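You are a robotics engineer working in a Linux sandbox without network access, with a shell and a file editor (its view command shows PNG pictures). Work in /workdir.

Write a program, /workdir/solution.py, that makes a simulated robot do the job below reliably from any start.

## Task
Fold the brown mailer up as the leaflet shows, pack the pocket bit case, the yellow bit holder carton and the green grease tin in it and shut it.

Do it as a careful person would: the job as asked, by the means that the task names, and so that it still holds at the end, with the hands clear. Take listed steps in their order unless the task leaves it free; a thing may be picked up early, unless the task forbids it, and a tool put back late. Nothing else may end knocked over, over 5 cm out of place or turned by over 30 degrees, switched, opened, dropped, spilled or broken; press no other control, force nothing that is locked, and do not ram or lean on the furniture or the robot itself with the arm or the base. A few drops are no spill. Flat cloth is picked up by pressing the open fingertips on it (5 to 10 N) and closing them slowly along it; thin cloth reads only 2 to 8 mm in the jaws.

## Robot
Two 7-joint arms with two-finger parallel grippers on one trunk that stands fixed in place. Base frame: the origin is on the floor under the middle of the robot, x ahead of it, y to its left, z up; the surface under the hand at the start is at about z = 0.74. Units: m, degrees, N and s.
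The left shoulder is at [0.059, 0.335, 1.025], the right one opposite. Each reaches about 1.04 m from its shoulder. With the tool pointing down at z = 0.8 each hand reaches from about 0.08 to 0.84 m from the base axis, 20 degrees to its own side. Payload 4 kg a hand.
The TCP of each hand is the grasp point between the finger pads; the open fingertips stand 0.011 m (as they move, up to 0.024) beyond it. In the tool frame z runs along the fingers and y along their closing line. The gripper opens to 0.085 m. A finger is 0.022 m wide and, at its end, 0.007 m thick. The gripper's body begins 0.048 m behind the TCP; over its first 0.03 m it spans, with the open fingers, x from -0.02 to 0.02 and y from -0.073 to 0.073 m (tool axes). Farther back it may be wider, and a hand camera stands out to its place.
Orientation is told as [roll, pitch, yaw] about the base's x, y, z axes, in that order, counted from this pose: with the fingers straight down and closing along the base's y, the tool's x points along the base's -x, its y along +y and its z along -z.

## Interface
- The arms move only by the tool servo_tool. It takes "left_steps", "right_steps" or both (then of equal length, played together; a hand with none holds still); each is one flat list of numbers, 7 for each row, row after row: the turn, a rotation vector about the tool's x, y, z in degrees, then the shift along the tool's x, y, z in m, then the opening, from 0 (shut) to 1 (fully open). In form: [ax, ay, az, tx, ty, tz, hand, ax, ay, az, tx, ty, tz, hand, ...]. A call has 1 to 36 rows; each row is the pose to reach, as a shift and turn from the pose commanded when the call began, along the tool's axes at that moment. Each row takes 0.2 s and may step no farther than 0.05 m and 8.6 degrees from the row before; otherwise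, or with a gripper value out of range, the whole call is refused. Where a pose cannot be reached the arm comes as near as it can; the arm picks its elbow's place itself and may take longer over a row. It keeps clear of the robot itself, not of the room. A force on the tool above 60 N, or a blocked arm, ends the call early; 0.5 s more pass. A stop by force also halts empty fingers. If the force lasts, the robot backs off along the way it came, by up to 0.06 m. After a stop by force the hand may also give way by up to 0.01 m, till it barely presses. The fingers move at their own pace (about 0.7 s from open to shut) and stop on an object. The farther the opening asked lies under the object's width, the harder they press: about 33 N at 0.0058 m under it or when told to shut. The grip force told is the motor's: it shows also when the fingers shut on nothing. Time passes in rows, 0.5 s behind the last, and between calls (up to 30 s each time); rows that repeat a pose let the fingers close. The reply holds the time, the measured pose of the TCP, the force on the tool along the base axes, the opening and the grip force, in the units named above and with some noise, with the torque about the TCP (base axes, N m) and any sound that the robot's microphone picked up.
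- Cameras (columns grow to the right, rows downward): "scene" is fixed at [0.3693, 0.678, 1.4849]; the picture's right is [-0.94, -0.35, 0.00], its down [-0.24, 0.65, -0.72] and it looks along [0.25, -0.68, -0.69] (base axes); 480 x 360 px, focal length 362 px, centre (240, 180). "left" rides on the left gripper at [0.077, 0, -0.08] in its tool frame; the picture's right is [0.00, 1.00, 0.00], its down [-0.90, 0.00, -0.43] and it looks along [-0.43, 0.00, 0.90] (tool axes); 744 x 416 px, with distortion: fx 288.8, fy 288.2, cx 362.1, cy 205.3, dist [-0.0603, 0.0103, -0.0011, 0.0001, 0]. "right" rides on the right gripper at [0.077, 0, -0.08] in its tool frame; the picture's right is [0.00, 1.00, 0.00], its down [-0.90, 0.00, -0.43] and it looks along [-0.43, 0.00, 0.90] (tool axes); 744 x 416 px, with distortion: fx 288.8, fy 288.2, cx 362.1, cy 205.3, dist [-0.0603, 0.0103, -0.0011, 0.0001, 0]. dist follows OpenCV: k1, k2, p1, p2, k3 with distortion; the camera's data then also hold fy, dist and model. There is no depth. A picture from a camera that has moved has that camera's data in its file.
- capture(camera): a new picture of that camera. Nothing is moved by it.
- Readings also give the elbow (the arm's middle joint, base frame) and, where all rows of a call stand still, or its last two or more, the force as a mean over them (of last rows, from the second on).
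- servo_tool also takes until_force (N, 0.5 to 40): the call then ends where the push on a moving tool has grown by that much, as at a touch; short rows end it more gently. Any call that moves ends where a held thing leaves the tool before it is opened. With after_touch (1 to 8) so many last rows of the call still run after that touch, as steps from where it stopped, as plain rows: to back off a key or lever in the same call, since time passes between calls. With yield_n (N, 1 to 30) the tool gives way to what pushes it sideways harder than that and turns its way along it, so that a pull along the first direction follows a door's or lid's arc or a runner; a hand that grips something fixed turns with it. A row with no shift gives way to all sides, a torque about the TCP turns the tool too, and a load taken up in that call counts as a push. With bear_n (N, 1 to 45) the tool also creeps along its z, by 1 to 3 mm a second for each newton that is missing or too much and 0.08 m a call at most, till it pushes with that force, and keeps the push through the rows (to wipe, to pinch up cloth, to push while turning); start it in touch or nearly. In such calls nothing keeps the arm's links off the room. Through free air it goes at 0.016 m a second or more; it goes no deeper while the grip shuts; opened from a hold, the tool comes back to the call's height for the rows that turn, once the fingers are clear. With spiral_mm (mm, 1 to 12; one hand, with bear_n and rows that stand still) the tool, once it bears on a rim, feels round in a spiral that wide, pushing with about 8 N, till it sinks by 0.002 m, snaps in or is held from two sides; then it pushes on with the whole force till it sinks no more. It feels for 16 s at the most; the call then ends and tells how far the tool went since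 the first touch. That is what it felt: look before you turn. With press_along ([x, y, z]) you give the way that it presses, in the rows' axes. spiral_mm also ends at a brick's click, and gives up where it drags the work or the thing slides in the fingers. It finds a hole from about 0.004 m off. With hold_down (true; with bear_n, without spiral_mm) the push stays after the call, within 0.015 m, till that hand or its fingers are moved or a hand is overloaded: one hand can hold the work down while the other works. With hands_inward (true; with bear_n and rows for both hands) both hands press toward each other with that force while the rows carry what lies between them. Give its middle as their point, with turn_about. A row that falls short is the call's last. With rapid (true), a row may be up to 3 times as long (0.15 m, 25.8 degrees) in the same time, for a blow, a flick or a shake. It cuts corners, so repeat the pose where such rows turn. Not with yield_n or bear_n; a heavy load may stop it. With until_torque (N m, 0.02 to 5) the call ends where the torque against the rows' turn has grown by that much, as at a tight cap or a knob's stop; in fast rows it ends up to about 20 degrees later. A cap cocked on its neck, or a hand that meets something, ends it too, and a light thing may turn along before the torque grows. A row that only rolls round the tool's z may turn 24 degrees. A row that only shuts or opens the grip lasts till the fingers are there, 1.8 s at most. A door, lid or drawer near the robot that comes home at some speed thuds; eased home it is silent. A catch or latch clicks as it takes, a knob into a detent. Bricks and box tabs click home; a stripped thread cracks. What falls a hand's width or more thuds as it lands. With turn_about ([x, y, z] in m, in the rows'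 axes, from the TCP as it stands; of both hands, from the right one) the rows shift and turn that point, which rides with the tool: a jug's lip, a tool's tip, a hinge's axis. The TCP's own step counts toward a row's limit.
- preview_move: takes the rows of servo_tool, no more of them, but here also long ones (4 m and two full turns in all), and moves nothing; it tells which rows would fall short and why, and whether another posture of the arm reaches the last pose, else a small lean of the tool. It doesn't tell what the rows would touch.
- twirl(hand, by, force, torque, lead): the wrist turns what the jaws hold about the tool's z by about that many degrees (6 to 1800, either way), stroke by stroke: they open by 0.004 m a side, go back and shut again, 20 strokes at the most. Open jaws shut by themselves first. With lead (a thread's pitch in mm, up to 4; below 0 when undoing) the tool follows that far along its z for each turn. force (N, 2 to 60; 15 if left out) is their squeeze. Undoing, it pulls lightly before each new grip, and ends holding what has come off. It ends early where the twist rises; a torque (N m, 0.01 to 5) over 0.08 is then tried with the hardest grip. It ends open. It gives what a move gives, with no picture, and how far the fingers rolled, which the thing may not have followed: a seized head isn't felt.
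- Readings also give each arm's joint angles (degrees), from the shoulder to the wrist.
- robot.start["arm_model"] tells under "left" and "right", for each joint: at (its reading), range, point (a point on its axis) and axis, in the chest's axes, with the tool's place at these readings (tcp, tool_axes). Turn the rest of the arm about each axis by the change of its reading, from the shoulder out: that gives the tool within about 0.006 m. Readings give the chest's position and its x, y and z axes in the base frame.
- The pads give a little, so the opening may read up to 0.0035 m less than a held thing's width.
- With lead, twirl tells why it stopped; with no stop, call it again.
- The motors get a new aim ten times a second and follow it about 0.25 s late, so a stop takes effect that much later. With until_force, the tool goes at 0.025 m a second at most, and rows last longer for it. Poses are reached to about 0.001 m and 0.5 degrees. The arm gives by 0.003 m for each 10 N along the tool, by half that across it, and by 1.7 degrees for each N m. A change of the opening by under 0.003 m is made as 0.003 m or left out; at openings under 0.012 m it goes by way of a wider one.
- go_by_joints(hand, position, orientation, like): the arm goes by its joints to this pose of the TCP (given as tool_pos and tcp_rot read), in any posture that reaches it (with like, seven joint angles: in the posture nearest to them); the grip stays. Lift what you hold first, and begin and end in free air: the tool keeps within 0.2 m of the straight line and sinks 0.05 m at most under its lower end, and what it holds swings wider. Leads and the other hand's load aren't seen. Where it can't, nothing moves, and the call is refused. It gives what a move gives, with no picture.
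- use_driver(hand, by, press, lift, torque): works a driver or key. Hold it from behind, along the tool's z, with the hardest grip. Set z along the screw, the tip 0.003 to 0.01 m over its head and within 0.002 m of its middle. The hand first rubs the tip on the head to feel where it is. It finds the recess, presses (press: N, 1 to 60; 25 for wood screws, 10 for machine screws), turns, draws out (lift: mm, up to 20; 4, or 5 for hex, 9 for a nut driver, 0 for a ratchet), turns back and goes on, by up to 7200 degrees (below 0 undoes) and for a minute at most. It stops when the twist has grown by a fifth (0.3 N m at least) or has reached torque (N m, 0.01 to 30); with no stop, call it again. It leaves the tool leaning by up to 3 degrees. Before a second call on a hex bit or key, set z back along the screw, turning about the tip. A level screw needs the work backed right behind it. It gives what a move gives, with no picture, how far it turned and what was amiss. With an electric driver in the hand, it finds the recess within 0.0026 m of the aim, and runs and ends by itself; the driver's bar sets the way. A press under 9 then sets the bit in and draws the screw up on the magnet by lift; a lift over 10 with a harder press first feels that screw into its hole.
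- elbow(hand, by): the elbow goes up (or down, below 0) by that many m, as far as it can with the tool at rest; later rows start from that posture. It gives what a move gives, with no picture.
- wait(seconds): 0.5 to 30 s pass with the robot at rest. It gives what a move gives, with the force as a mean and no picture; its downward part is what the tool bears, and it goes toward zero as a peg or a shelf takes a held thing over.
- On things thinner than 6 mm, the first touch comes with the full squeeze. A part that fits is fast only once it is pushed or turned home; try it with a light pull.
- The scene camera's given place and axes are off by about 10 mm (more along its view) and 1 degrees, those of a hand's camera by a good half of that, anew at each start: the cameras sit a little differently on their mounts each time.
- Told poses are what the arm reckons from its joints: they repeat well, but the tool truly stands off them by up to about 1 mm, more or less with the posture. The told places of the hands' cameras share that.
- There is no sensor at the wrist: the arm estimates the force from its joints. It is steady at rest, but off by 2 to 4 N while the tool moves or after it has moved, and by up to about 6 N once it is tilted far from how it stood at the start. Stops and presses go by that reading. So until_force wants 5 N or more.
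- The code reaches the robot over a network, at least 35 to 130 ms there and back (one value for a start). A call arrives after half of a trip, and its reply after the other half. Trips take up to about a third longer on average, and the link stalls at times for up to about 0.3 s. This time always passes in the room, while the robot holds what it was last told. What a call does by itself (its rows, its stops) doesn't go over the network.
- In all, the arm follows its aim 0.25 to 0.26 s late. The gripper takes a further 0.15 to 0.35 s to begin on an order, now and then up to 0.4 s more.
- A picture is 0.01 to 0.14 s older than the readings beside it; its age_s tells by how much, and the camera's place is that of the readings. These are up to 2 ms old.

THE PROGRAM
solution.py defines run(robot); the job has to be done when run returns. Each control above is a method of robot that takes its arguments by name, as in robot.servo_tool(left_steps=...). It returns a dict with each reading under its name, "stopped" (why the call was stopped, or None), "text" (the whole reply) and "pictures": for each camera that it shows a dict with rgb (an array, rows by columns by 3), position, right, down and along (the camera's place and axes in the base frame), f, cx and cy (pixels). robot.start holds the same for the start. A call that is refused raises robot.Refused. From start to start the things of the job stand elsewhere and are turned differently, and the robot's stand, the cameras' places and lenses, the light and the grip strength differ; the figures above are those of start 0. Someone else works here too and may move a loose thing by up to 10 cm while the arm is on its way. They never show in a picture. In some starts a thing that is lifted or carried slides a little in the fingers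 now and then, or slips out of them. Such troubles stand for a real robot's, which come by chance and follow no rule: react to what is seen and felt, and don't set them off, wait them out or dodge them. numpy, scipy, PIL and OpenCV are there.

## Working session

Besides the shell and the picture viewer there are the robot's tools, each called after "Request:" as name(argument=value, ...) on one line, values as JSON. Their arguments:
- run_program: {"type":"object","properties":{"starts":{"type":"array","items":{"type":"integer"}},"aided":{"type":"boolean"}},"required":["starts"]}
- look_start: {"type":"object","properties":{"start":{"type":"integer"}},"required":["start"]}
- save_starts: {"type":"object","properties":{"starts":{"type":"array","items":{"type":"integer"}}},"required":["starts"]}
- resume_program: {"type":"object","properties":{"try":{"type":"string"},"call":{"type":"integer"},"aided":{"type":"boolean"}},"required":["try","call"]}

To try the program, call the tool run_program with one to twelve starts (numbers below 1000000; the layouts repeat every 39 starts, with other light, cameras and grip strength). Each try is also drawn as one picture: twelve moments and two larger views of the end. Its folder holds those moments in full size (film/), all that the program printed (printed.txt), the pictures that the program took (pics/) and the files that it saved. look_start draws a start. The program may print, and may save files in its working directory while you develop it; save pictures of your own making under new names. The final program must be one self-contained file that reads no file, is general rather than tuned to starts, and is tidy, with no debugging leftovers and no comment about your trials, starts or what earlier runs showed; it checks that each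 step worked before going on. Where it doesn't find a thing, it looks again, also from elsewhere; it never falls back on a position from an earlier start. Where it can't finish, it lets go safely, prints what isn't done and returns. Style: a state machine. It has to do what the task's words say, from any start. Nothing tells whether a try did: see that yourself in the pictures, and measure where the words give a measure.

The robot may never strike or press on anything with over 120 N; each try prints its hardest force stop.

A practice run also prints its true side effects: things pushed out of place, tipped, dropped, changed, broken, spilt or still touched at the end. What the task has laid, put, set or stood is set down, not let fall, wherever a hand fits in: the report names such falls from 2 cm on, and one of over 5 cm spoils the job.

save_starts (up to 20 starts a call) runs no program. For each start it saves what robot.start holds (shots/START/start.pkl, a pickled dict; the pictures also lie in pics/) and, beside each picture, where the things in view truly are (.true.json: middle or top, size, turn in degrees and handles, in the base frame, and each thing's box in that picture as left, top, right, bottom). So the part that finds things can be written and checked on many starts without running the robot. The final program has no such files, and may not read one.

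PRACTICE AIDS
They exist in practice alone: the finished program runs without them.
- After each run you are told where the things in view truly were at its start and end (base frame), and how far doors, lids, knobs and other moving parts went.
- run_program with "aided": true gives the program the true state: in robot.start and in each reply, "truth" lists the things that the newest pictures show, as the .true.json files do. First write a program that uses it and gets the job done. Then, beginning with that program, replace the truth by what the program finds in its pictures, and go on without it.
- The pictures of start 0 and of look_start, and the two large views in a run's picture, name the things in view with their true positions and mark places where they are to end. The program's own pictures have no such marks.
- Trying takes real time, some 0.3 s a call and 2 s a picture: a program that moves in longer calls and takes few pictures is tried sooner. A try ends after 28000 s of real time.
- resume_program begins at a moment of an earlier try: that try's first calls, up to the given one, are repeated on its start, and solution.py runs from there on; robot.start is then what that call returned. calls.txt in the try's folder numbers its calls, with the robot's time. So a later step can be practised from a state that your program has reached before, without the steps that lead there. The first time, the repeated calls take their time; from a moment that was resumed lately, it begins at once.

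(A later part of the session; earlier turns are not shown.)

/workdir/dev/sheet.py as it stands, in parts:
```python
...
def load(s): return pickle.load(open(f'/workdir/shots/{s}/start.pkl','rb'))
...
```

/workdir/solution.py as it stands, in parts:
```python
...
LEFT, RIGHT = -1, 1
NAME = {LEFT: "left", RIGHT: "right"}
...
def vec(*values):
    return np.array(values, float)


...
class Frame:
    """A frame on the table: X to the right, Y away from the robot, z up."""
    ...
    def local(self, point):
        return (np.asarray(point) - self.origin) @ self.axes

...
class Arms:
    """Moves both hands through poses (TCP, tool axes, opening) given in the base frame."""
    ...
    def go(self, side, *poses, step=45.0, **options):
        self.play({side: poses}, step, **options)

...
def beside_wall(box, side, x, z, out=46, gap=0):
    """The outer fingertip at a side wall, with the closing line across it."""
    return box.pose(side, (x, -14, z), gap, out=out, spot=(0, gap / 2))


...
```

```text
truly, parts that move: brown mailer left inner wall turns from 90 (shut) to 0 (open) degrees: -0 at the start, -0 to 104.3 on the way, 85.8 at the end; brown mailer left wall top turns from 90 (shut) to 0 (open) degrees: -0 at the start, -0.1 to 95.3 on the way, 93.5 at the end; brown mailer left outer wall turns from 90 (shut) to 0 (open) degrees: -0 at the start, -0.1 to 90.4 on the way, 89.5 at the end; brown mailer left front ear turns from 90 (shut) to 0 (open) degrees: -0 at the start, -70.6 to 145.6 on the way, 89.4 at the end; brown mailer left back ear turns from 90 (shut) to 0 (open) degrees: 0 at the start, -1.3 to 141.9 on the way, 89.4 at the end; brown mailer front wall turns from 90 (shut) to 0 (open) degrees: 0 at the start, -1.7 to 158.6 on the way, 89.2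 at the end; brown mailer left lid wing turns from 90 (shut) to 0 (open) degrees: 0 at the start, 0 to 172 on the way, 93.5 at the end; brown mailer right front ear turns from 90 (shut) to 0 (open) degrees: -0 at the start, -70.6 to 149.4 on the way, 89.4 at the end
The mailer is folded, packed and shut.

start 271: the program ran to its end; ended at 764 s after 398 calls; force stops 0; side effects: none; picture: runs/069_start271/film.png
truly, at the start (base frame, m): brown mailer middle [0.566, -0.029, 0.741], turned -118.0 degrees; pocket bit case middle [0.569, 0.277, 0.748], turned 166.0 degrees; brown mailer inside top [0.57, -0.031, 0.743], turned -118.0 degrees; yellow bit holder carton middle [0.91, -0.333, 0.748], turned -52.0 degrees; green grease tin middle [0.677, -0.316, 0.748], turned -67.0 degrees; orange stubby screwdriver middle [0.579, -0.555, 0.753], turned 7.0 degrees; blue screwdriver middle [0.72, -0.565, 0.753], turned 88.0 degrees; brown mailer right inner wall middle [0.478, -0.199, 0.741], turned to -0.0 degrees (shut 90.0, open 0.0); brown mailer right lid wing middle [0.658, -0.199, 0.741], turned to 0.0 degrees (shut 90.0, open 0.0); brown mailer right back ear middle [0.582, -0.17, 0.741], turned to 0.0 degrees (shut 90.0, open 0.0); brown mailer right wall top middle [0.492, -0.171, 0.741], turned to -0.0 degrees (shut 90.0, open 0.0); brown mailer left front ear middle [0.551, 0.112, 0.741], turned to -0.0 degrees (shut 90.0, open 0.0); brown mailer front wall middle [0.495, 0.008, 0.741], turned to 0.0 degrees (shut 90.0, open 0.0); brown mailer right outer wall middle [0.507, -0.142, 0.741], turned to -0.0 degrees (shut 90.0, open 0.0); green stubby screwdriver middle [0.576, -0.675, 0.753], turned -5.0 degrees; red screwdriver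 middle [0.725, -0.63, 0.753], turned 94.0 degrees
truly, at the end (base frame, m): brown mailer middle [0.546, 0.007, 0.741], turned -95.0 degrees; pocket bit case middle [0.541, 0.027, 0.751], turned 86.0 degrees; brown mailer inside top [0.55, 0.007, 0.743], turned -95.0 degrees; yellow bit holder carton middle [0.541, 0.003, 0.768], turned -94.0 degrees; green grease tin middle [0.535, -0.047, 0.751], turned -69.0 degrees; brown mailer right wall top middle [0.538, -0.088, 0.799], turned to 92.8 degrees (shut 90.0, open 0.0); brown mailer left wall top middle [0.555, 0.102, 0.799], turned to 92.0 degrees (shut 90.0, open 0.0); brown mailer right outer wall middle [0.537, -0.091, 0.771], turned to 89.5 degrees (shut 90.0, open 0.0); brown mailer right lid wing middle [0.54, -0.079, 0.776], turned to 93.4 degrees (shut 90.0, open 0.0); brown mailer right inner wall middle [0.538, -0.084, 0.771], turned to 86.5 degrees (shut 90.0, open 0.0); brown mailer left outer wall middle [0.555, 0.105, 0.771], turned to 89.5 degrees (shut 90.0, open 0.0); brown mailer left lid wing middle [0.555, 0.092, 0.776], turned to 93.4 degrees (shut 90.0, open 0.0); brown mailer left inner wall middle [0.555, 0.098, 0.771], turned to 87.3 degrees (shut 90.0, open 0.0); brown mailer right back ear middle [0.566, -0.09, 0.769], turned to 89.5 degrees (shut 90.0, open 0.0); brown mailer lid middle [0.547, 0.007, 0.797], turned to 91.5 degrees (shut 90.0, open 0.0); brown mailer front wall middle [0.495, 0.012, 0.77], turned to 89.3 degrees (shut 90.0, open 0.0)
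truly, parts that move: brown mailer right inner wall turns from 90 (shut) to 0 (open) degrees: -0 at the start, -0 to 109.8 on the way, 86.5 at the end; brown mailer right lid wing turns from 90 (shut) to 0 (open) degrees: 0 at the start, 0 to 172 on the way, 93.4 at the end; brown mailer right back ear turns from 90 (shut) to 0 (open) degrees: 0 at the start, -2.8 to 143.4 on the way, 89.5 at the end; brown mailer right wall top turns from 90 (shut) to 0 (open) degrees: -0 at the start, -0.7 to 94.9 on the way, 92.8 at the end; brown mailer left front ear turns from 90 (shut) to 0 (open) degrees: -0 at the start, -49 to 148.7 on the way, 89.4 at the end; brown mailer front wall turns from 90 (shut) to 0 (open) degrees: 0 at the start, -1.6 to 152.2 on the way, 89.3 at the end; brown mailer right outer wall turns from 90 (shut) to 0 (open) degrees: -0 at the start, -0.1 to 90.4 on the way, 89.5 at the end; brown mailer right front ear turns from 90 (shut) to 0 (open) degrees: -0 at the start, -49 to 150.9 on the way, 89.4 at the end
The mailer is folded, packed and shut.
```

```bash
cd /workdir && cp solution.py dev/solution_069.py; for s in 269 240 249; do echo "== $s"; n=$(grep go_by_joints runs/069_start$s/calls.txt | awk '$2>300{print $1; exit}'); sed -n "$((n-27)),$((n))p" runs/069_start$s/calls.txt | awk '{printf "%s:%s:%s ", $1,$2,substr($4,1,3)}'; echo; done
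python3 - <<'E'
import pickle,glob
for run in sorted(glob.glob('/workdir/runs/060_start*'))[:12]:
    L=pickle.load(open(run+'/log.pkl','rb')); out=[]
    cs=[c for c in L['calls'] if any('crease_side_wall' in w for w in c['where']) and any('follow' in w for w in c['where'])]
    for c in cs:
        w=c['hands'][0]; k=c['known']; out.append(w[0]+'/'.join(str(round(k[f'brown mailer {w} {p}']['now'])) for p in ('outer wall','wall top','inner wall')))
    print(run[-3:],*out)
E
```

```text
== 269
205:399.1:ser 206:401.0:ser 207:402.1:ser 208:403.4:ser 209:405.4:ser 210:405.5:cap 211:406.8:ser 212:408.4:ser 213:410.4:ser 214:411.2:ser 215:411.4:cap 216:414.7:ser 217:416.1:ser 218:417.9:ser 219:418.7:ser 220:418.9:cap 221:422.5:ser 222:428.7:ser 223:430.3:ser 224:432.6:ser 225:437.6:ser 226:442.1:ser 227:444.2:ser 228:444.3:cap 229:445.7:ser 230:446.9:ser 231:447.7:ser 232:450.6:go_ 
== 240
199:388.9:ser 200:390.8:ser 201:391.8:ser 202:392.9:ser 203:394.9:ser 204:395.0:cap 205:396.5:ser 206:398.1:ser 207:400.0:ser 208:400.8:ser 209:400.9:cap 210:404.1:ser 211:405.5:ser 212:407.3:ser 213:408.2:ser 214:408.4:cap 215:411.2:ser 216:417.5:ser 217:418.9:ser 218:421.1:ser 219:426.1:ser 220:429.9:ser 221:431.9:ser 222:432.1:cap 223:433.4:ser 224:434.8:ser 225:435.6:ser 226:438.5:go_ 
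== 249
216:429.6:ser 217:431.8:ser 218:434.8:ser 219:439.8:ser 220:443.8:ser 221:445.6:ser 222:445.7:cap 223:446.7:ser 224:446.8:cap 225:450.0:ser 226:454.6:ser 227:457.6:ser 228:460.3:ser 229:462.5:ser 230:464.7:ser 231:466.5:ser 232:468.4:ser 233:471.4:ser 234:473.4:ser 235:475.4:ser 236:476.5:ser 237:477.6:ser 238:479.7:ser 239:479.8:cap 240:481.2:ser 241:482.6:ser 242:483.4:ser 243:486.0:go_ 
148
157
162
164
165
168
170
172
173
174
175
183
```

```bash
cd /workdir && python3 - <<'E'
import pickle,glob
for run in sorted(glob.glob('/workdir/runs/060_start*'))[:12]+['/workdir/runs/057_start148']:
    L=pickle.load(open(run+'/log.pkl','rb')); out=[]
    cs=[c for c in L['calls'] if c['where'] and 'crease_side_wall' in c['where'][-1]][:12]
    for c in cs:
        w=c['hands'][0]; k=c['known']; out.append(w[0]+'/'.join(str(round(k[f'brown mailer {w} {p}']['now'])) for p in ('outer wall','wall top','inner wall')))
    print(run[-3:],*out)
E
cat > dev/x10.py <<'E'
def truth(reply):
    t = reply['truth']; t = t.get('things', t) if isinstance(t, dict) else t
    return {x['name']: x for x in t}
def run(robot):
    arms, side = Arms(robot), SIDE
    known = truth(robot.capture(camera=NAME[side])); m = known['brown mailer']
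    box = Frame(1000 * m['centre'][0], 1000 * m['centre'][1], m['yaw'])
    def show(tag):
        known.update(truth(arms.reply)); m = known['brown mailer']
        print(tag, *[round(known[f'brown mailer {NAME[side]} ' + n]['now']) for n in ('outer wall', 'wall top', 'inner wall')], '|', *(box.local(1000 * vec(*m['centre']))[:2].round()), m['yaw'], '|', *(vec(*arms.reply[NAME[side] + '_force']) @ box.axes).round()[[0, 2]])
    def follow(step, *points, fine=False):
        for part in ([[p] for p in points] if fine else [points]):
            arms.go(side, *[beside_wall(box, side, *p) for p in part], step=step); show(part[-1])
    experiment(**locals())
E
cat > /tmp/e.py <<'E'
SIDE = LEFT
def experiment(follow, **_):
    follow(45, (290, 90, 30), (240, 30), (235, 8), (207, 8))
    follow(12, (200, 20, 58), (186, 40, 64), (168, 63, 64), (142, 86, 60), (126, 93, 57), (110, 100, 55), (91, 100, 52), (72, 99, 50), (120, 100, 55), (160, 82, 60), fine=True)
    follow(20, (185, 65, 60), (160, 40, 60), fine=True)
E
cat dev/src/[1-4]*.py dev/x10.py /tmp/e.py > solution.py
```

```text
148 r3/2/24 r46/2/24 r39/1/22 r90/2/22 r88/94/42 r49/48/22 l2/1/27 l44/2/28 l38/1/26 l89/1/26 l88/90/54 l48/45/27
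157 r3/2/25 r46/2/24 r39/1/23 r90/4/24 r88/92/46 r49/47/23 l2/2/27 l44/2/28 l38/1/27 l90/5/27 l88/85/58 l48/44/28
162 r2/2/26 r44/2/26 r36/1/24 r88/2/24 r88/89/50 r49/46/25 l2/1/28 l42/2/30 l37/1/28 l89/2/28 l87/82/57 l48/42/29
164 r2/2/26 r45/2/27 r39/1/25 r90/3/26 r87/86/52 r48/45/26 l1/1/28 l43/2/30 l37/1/28 l89/1/28 l87/82/57 l48/42/29
165 r3/2/26 r46/2/26 r39/1/24 r90/4/25 r88/89/48 r48/45/24 l2/1/28 l43/2/29 l37/1/28 l89/2/28 l87/82/56 l48/42/28
168 r0/0/19 r44/3/25 r38/3/24 r89/3/24 r88/94/46 r48/48/24 l1/1/28 l43/2/29 l37/1/28 l89/2/28 l88/85/58 l48/43/29
170 r3/2/24 r46/2/23 r40/1/22 r90/3/22 r88/97/45 r48/50/22 l2/2/27 l44/2/28 l38/1/26 l90/2/26 l88/89/53 l48/46/27
172 r3/2/26 r46/2/25 r39/1/24 r90/4/25 r88/90/48 r49/47/24 l2/2/27 l44/2/28 l38/1/26 l90/4/27 l87/85/56 l48/44/28
173 r3/2/24 r47/2/22 r40/1/21 r90/5/23 r88/96/43 r49/48/22 l2/2/27 l44/2/27 l38/1/26 l89/1/26 l88/87/53 l48/45/26
174 r3/2/26 r46/2/26 r39/1/24 r90/3/25 r88/91/50 r49/47/25 l2/1/28 l43/2/29 l37/1/28 l90/2/28 l88/85/59 l48/44/29
175 r2/2/26 r46/2/26 r40/1/25 r90/4/26 r88/90/50 r48/46/25 l2/2/27 l44/2/28 l38/1/26 l89/2/26 l87/84/54 l48/44/27
183 r3/2/25 r46/2/24 r39/1/23 r90/3/23 r88/93/47 r49/48/24 l1/1/28 l43/2/29 l37/1/28 l89/1/28 l88/86/57 l48/44/29
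148 r4/2/24 r46/2/24 r36/1/22 r90/3/22 r88/96/41 r49/49/22 l2/2/28 l6/-1/26 l5/0/27 l6/0/28 l6/0/28 l6/0/28
```

Request:
resume_program(try="069_start269", call=220, aided=true)

```text
start 269: the program ran to its end; ended at 436 s after 14 calls; force stops 0; side effects: mailer right side is still touched; mailer right inner is still touched; mailer left inner is still touched; picture: runs/070_start269/film.png
truly, at the start (base frame, m): brown mailer middle [0.584, 0.04, 0.741], turned -53.0 degrees; pocket bit case middle [0.59, 0.293, 0.748], turned -69.0 degrees; brown mailer inside top [0.587, 0.043, 0.743], turned -53.0 degrees; yellow bit holder carton middle [0.502, -0.296, 0.748], turned -148.0 degrees; green grease tin middle [0.631, -0.256, 0.748], turned 112.0 degrees; brown mailer left wall top middle [0.487, 0.168, 0.741], turned to -0.0 degrees (shut 90.0, open 0.0); brown mailer left outer wall middle [0.507, 0.142, 0.741], turned to -0.0 degrees (shut 90.0, open 0.0); brown mailer left inner wall middle [0.469, 0.193, 0.741], turned to -0.0 degrees (shut 90.0, open 0.0); brown mailer left back ear middle [0.576, 0.182, 0.741], turned to 0.0 degrees (shut 90.0, open 0.0); brown mailer left front ear middle [0.45, 0.086, 0.741], turned to -0.0 degrees (shut 90.0, open 0.0); brown mailer left lid wing middle [0.646, 0.223, 0.741], turned to 0.0 degrees (shut 90.0, open 0.0); brown mailer back wall middle [0.648, 0.089, 0.741], turned to -0.0 degrees (shut 90.0, open 0.0); brown mailer right front ear middle [0.591, -0.101, 0.741], turned to -0.0 degrees (shut 90.0, open 0.0); brown mailer front wall middle [0.52, -0.008, 0.741], turned to 0.0 degrees (shut 90.0, open 0.0); brown mailer lid middle [0.711, 0.136, 0.741], turned to -0.0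 degrees (shut 90.0, open 0.0); brown mailer right wall top middle [0.68, -0.087, 0.741], turned to -0.0 degrees (shut 90.0, open 0.0)
truly, at the end (base frame, m): brown mailer middle [0.504, 0.004, 0.742], turned -91.0 degrees; pocket bit case middle [0.59, 0.293, 0.748], turned -69.0 degrees; brown mailer inside top [0.508, 0.004, 0.743], turned -91.0 degrees; yellow bit holder carton middle [0.555, -0.31, 0.748], turned -149.0 degrees; green grease tin middle [0.631, -0.256, 0.748], turned 112.0 degrees; brown mailer right wall top middle [0.503, -0.091, 0.799], turned to 94.7 degrees (shut 90.0, open 0.0); brown mailer right front ear middle [0.473, -0.091, 0.77], turned to 89.4 degrees (shut 90.0, open 0.0); brown mailer right inner wall middle [0.503, -0.088, 0.771], turned to 85.8 degrees (shut 90.0, open 0.0); brown mailer right outer wall middle [0.503, -0.094, 0.771], turned to 89.6 degrees (shut 90.0, open 0.0); brown mailer left inner wall middle [0.507, 0.185, 0.763], turned to 48.9 degrees (shut 90.0, open 0.0); brown mailer right back ear middle [0.533, -0.092, 0.77], turned to 89.4 degrees (shut 90.0, open 0.0); brown mailer left wall top middle [0.507, 0.164, 0.742], turned to 1.5 degrees (shut 90.0, open 0.0); brown mailer left outer wall middle [0.506, 0.132, 0.742], turned to -0.0 degrees (shut 90.0, open 0.0); brown mailer left front ear middle [0.476, 0.103, 0.77], turned to 81.2 degrees (shut 90.0, open 0.0); brown mailer left back ear middle [0.536, 0.103, 0.77], turned to 79.4 degrees (shut 90.0, open 0.0); brown mailer right lid wing middle [0.557, -0.105, 0.85], turned to 0.0 degrees (shut 90.0, open 0.0)
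truly, parts that move: brown mailer left wall top turns from 90 (shut) to 0 (open) degrees: -0 at the start, -0.4 to 13.8 on the way, 1.5 at the end; brown mailer left outer wall turns from 90 (shut) to 0 (open) degrees: -0 at the start, -0.1 to 35.3 on the way, -0 at the end; brown mailer left inner wall turns from 90 (shut) to 0 (open) degrees: -0 at the start, -0 to 70.1 on the way, 48.9 at the end; brown mailer left back ear turns from 90 (shut) to 0 (open) degrees: 0 at the start, -1.2 to 138.4 on the way, 79.4 at the end; brown mailer left front ear turns from 90 (shut) to 0 (open) degrees: -0 at the start, -68.9 to 146.2 on the way, 81.2 at the end; brown mailer left lid wing turns from 90 (shut) to 0 (open) degrees: 0 at the start, -0.1 to 0.7 on the way, 0.1 at the end; brown mailer back wall turns from 90 (shut) to 0 (open) degrees: -0 at the start, -0.8 to 92.2 on the way, 89.2 at the end; brown mailer right front ear turns from 90 (shut) to 0 (open) degrees: -0 at the start, -68.9 to 147.2 on the way, 89.4 at the end
(207, 8) 1 1 34 | -1.0 -0.0 -91.0 | 0.0 1.0
(200, 20, 58) 3 1 35 | -1.0 -0.0 -91.0 | -2.0 1.0
(186, 40, 64) 8 4 47 | -1.0 -0.0 -91.0 | -2.0 -0.0
(168, 63, 64) 20 7 53 | -1.0 -0.0 -91.0 | -2.0 0.0
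(142, 86, 60) 29 10 67 | 0.0 -1.0 -91.0 | -1.0 -0.0
(126, 93, 57) 35 11 70 | 0.0 -1.0 -91.0 | -2.0 0.0
(110, 100, 55) 35 0 36 | -1.0 -0.0 -91.0 | -2.0 0.0
(91, 100, 52) 35 0 36 | -1.0 -1.0 -91.0 | -1.0 1.0
(72, 99, 50) 35 0 36 | -1.0 -1.0 -91.0 | -1.0 1.0
(120, 100, 55) 35 0 36 | -2.0 -1.0 -91.0 | -0.0 -0.0
(160, 82, 60) 13 0 36 | -2.0 -1.0 -91.0 | -1.0 1.0
(185, 65, 60) 13 0 33 | -2.0 -1.0 -91.0 | 0.0 1.0
(160, 40, 60) 0 2 49 | -1.0 -1.0 -91.0 | -4.0 3.0
```

```bash
cd /workdir; cat > /tmp/e.py <<'E'
SIDE = LEFT
def experiment(follow, **_):
    follow(45, (290, 90, 30), (240, 30), (235, 8), (207, 8))
    follow(10, (200, 20, 58), (180, 25, 62), (160, 35, 62), (135, 50, 60), (120, 62, 60), (104, 69, 55), (98, 71, 50), fine=True)
    follow(3, (92, 71, 42), (86, 67, 28), (81, 60, 8), (77, 51, -8), (77, 42, -20), (77, 42, -20), fine=True)
    follow(12, (77, 52, -8), (82, 66, 10), (105, 76, 35), (135, 70, 45), (175, 70))
E
cat dev/src/[1-4]*.py dev/x10.py /tmp/e.py > solution.py
```

```text
(no output)
```

Request:
resume_program(try="069_start269", call=220, aided=true)

```text
start 269: the program ran to its end; ended at 442 s after 16 calls; force stops 0; side effects: mailer right side is still touched; mailer right inner is still touched; mailer left inner is still touched; picture: runs/071_start269/film.png
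truly, at the start (base frame, m): brown mailer middle [0.584, 0.04, 0.741], turned -53.0 degrees; pocket bit case middle [0.59, 0.293, 0.748], turned -69.0 degrees; brown mailer inside top [0.587, 0.043, 0.743], turned -53.0 degrees; yellow bit holder carton middle [0.502, -0.296, 0.748], turned -148.0 degrees; green grease tin middle [0.631, -0.256, 0.748], turned 112.0 degrees; brown mailer left wall top middle [0.487, 0.168, 0.741], turned to -0.0 degrees (shut 90.0, open 0.0); brown mailer left outer wall middle [0.507, 0.142, 0.741], turned to -0.0 degrees (shut 90.0, open 0.0); brown mailer left inner wall middle [0.469, 0.193, 0.741], turned to -0.0 degrees (shut 90.0, open 0.0); brown mailer left back ear middle [0.576, 0.182, 0.741], turned to 0.0 degrees (shut 90.0, open 0.0); brown mailer left front ear middle [0.45, 0.086, 0.741], turned to -0.0 degrees (shut 90.0, open 0.0); brown mailer left lid wing middle [0.646, 0.223, 0.741], turned to 0.0 degrees (shut 90.0, open 0.0); brown mailer back wall middle [0.648, 0.089, 0.741], turned to -0.0 degrees (shut 90.0, open 0.0); brown mailer right front ear middle [0.591, -0.101, 0.741], turned to -0.0 degrees (shut 90.0, open 0.0); brown mailer front wall middle [0.52, -0.008, 0.741], turned to 0.0 degrees (shut 90.0, open 0.0); brown mailer lid middle [0.711, 0.136, 0.741], turned to -0.0 degrees (shut 90.0, open 0.0); brown mailer right wall top middle [0.68, -0.087, 0.741], turned to -0.0 degrees (shut 90.0, open 0.0)
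truly, at the end (base frame, m): brown mailer middle [0.504, 0.004, 0.742], turned -91.0 degrees; pocket bit case middle [0.59, 0.293, 0.748], turned -69.0 degrees; brown mailer inside top [0.508, 0.004, 0.743], turned -91.0 degrees; yellow bit holder carton middle [0.555, -0.31, 0.748], turned -149.0 degrees; green grease tin middle [0.631, -0.256, 0.748], turned 112.0 degrees; brown mailer right wall top middle [0.503, -0.091, 0.799], turned to 94.9 degrees (shut 90.0, open 0.0); brown mailer right front ear middle [0.473, -0.091, 0.77], turned to 89.4 degrees (shut 90.0, open 0.0); brown mailer right outer wall middle [0.502, -0.094, 0.771], turned to 89.6 degrees (shut 90.0, open 0.0); brown mailer right inner wall middle [0.503, -0.088, 0.771], turned to 85.6 degrees (shut 90.0, open 0.0); brown mailer left inner wall middle [0.506, 0.18, 0.782], turned to 45.0 degrees (shut 90.0, open 0.0); brown mailer right back ear middle [0.532, -0.091, 0.77], turned to 89.4 degrees (shut 90.0, open 0.0); brown mailer left wall top middle [0.505, 0.162, 0.757], turned to -0.9 degrees (shut 90.0, open 0.0); brown mailer right lid wing middle [0.556, -0.105, 0.85], turned to 0.0 degrees (shut 90.0, open 0.0); brown mailer left outer wall middle [0.505, 0.131, 0.749], turned to 14.4 degrees (shut 90.0, open 0.0); brown mailer front wall middle [0.451, 0.005, 0.77], turned to 88.7 degrees (shut 90.0, open 0.0); brown mailer left lid wing middle [0.559, 0.112, 0.85], turned to 0.1 degrees (shut 90.0, open 0.0)
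truly, parts that move: brown mailer left wall top turns from 90 (shut) to 0 (open) degrees: -0 at the start, -0.9 to 13.6 on the way, -0.9 at the end; brown mailer left outer wall turns from 90 (shut) to 0 (open) degrees: -0 at the start, -0 to 49.5 on the way, 14.4 at the end; brown mailer left inner wall turns from 90 (shut) to 0 (open) degrees: -0 at the start, -0 to 105.2 on the way, 45 at the end; brown mailer left back ear turns from 90 (shut) to 0 (open) degrees: 0 at the start, 0 to 84.6 on the way, 79.4 at the end; brown mailer left front ear turns from 90 (shut) to 0 (open) degrees: -0 at the start, -0 to 85 on the way, 81.2 at the end; brown mailer left lid wing turns from 90 (shut) to 0 (open) degrees: 0 at the start, 0 to 0.1 on the way, 0.1 at the end; brown mailer back wall turns from 90 (shut) to 0 (open) degrees: -0 at the start, -0 to 89.2 on the way, 89.2 at the end; brown mailer right front ear turns from 90 (shut) to 0 (open) degrees: -0 at the start, -0 to 89.5 on the way, 89.4 at the end
(207, 8) 1 1 34 | -1.0 -0.0 -91.0 | -0.0 1.0
(200, 20, 58) 3 1 35 | -1.0 -0.0 -91.0 | -1.0 0.0
(180, 25, 62) 6 5 47 | -1.0 -0.0 -91.0 | -2.0 1.0
(160, 35, 62) 14 11 71 | 1.0 0.0 -91.0 | -4.0 1.0
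(135, 50, 60) 34 14 96 | 2.0 0.0 -91.0 | -5.0 3.0
(120, 62, 60) 47 11 96 | 2.0 0.0 -91.0 | -3.0 3.0
(104, 69, 55) 50 10 97 | 2.0 0.0 -91.0 | -3.0 2.0
(98, 71, 50) 46 10 100 | 1.0 0.0 -91.0 | -1.0 2.0
(92, 71, 42) 42 9 105 | 1.0 0.0 -91.0 | -1.0 2.0
(86, 67, 28) 21 0 58 | 1.0 0.0 -91.0 | 1.0 1.0
(81, 60, 8) 21 0 58 | 0.0 0.0 -91.0 | -0.0 2.0
(77, 51, -8) 21 0 58 | -1.0 -1.0 -91.0 | 0.0 0.0
(77, 42, -20) 21 0 58 | -2.0 -1.0 -91.0 | 0.0 2.0
(77, 42, -20) 21 0 58 | -2.0 -1.0 -91.0 | -0.0 3.0
(175, 70) 14 -1 45 | -1.0 -1.0 -91.0 | -1.0 1.0
```

```bash
cd /workdir && ls dev dev/src && cat dev/final.sh dev/mk.sh && wc -l dev/src/*
```

```text
dev:
base.py
calls.py
cam.py
colstat.py
devjob.py
ed.py
final.sh
kin.py
layouts.json
layouts.py
mk.sh
mont.py
old
res.py
sheet.py
show.py
solution_061.py
solution_069.py
src
src_060
sum.py
t1.py
t2.py
t3.py
t4.py
vis.py
x1.py
x10.py
x2.py
x3.py
x4.py
x5.py
x6.py
x7.py
x8.py
x9.py
xa.py
xa_033.py

dev/src:
10_motion.py
20_shapes.py
30_vision.py
40_poses.py
50_job.py
60_run.py
#!/bin/bash
# builds the final solution.py from dev/src
cd /workdir; python3 - <<'P'
import glob
open('solution.py', 'w').write('\n\n\n'.join(open(p).read().strip('\n') for p in sorted(glob.glob('dev/src/[1-6]*.py'))) + '\n')
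P
python3 -m py_compile solution.py && wc -l solution.py
#!/bin/bash
# usage: dev/mk.sh [extra python lines]   (development build)
cd /workdir; cat dev/src/[1-5]*.py dev/devjob.py > solution.py; for l in "$@"; do echo "$l" >> solution.py; done; python3 -m py_compile solution.py && wc -l solution.py
  175 dev/src/10_motion.py
  109 dev/src/20_shapes.py
  247 dev/src/30_vision.py
   84 dev/src/40_poses.py
  620 dev/src/50_job.py
    5 dev/src/60_run.py
 1240 total
```

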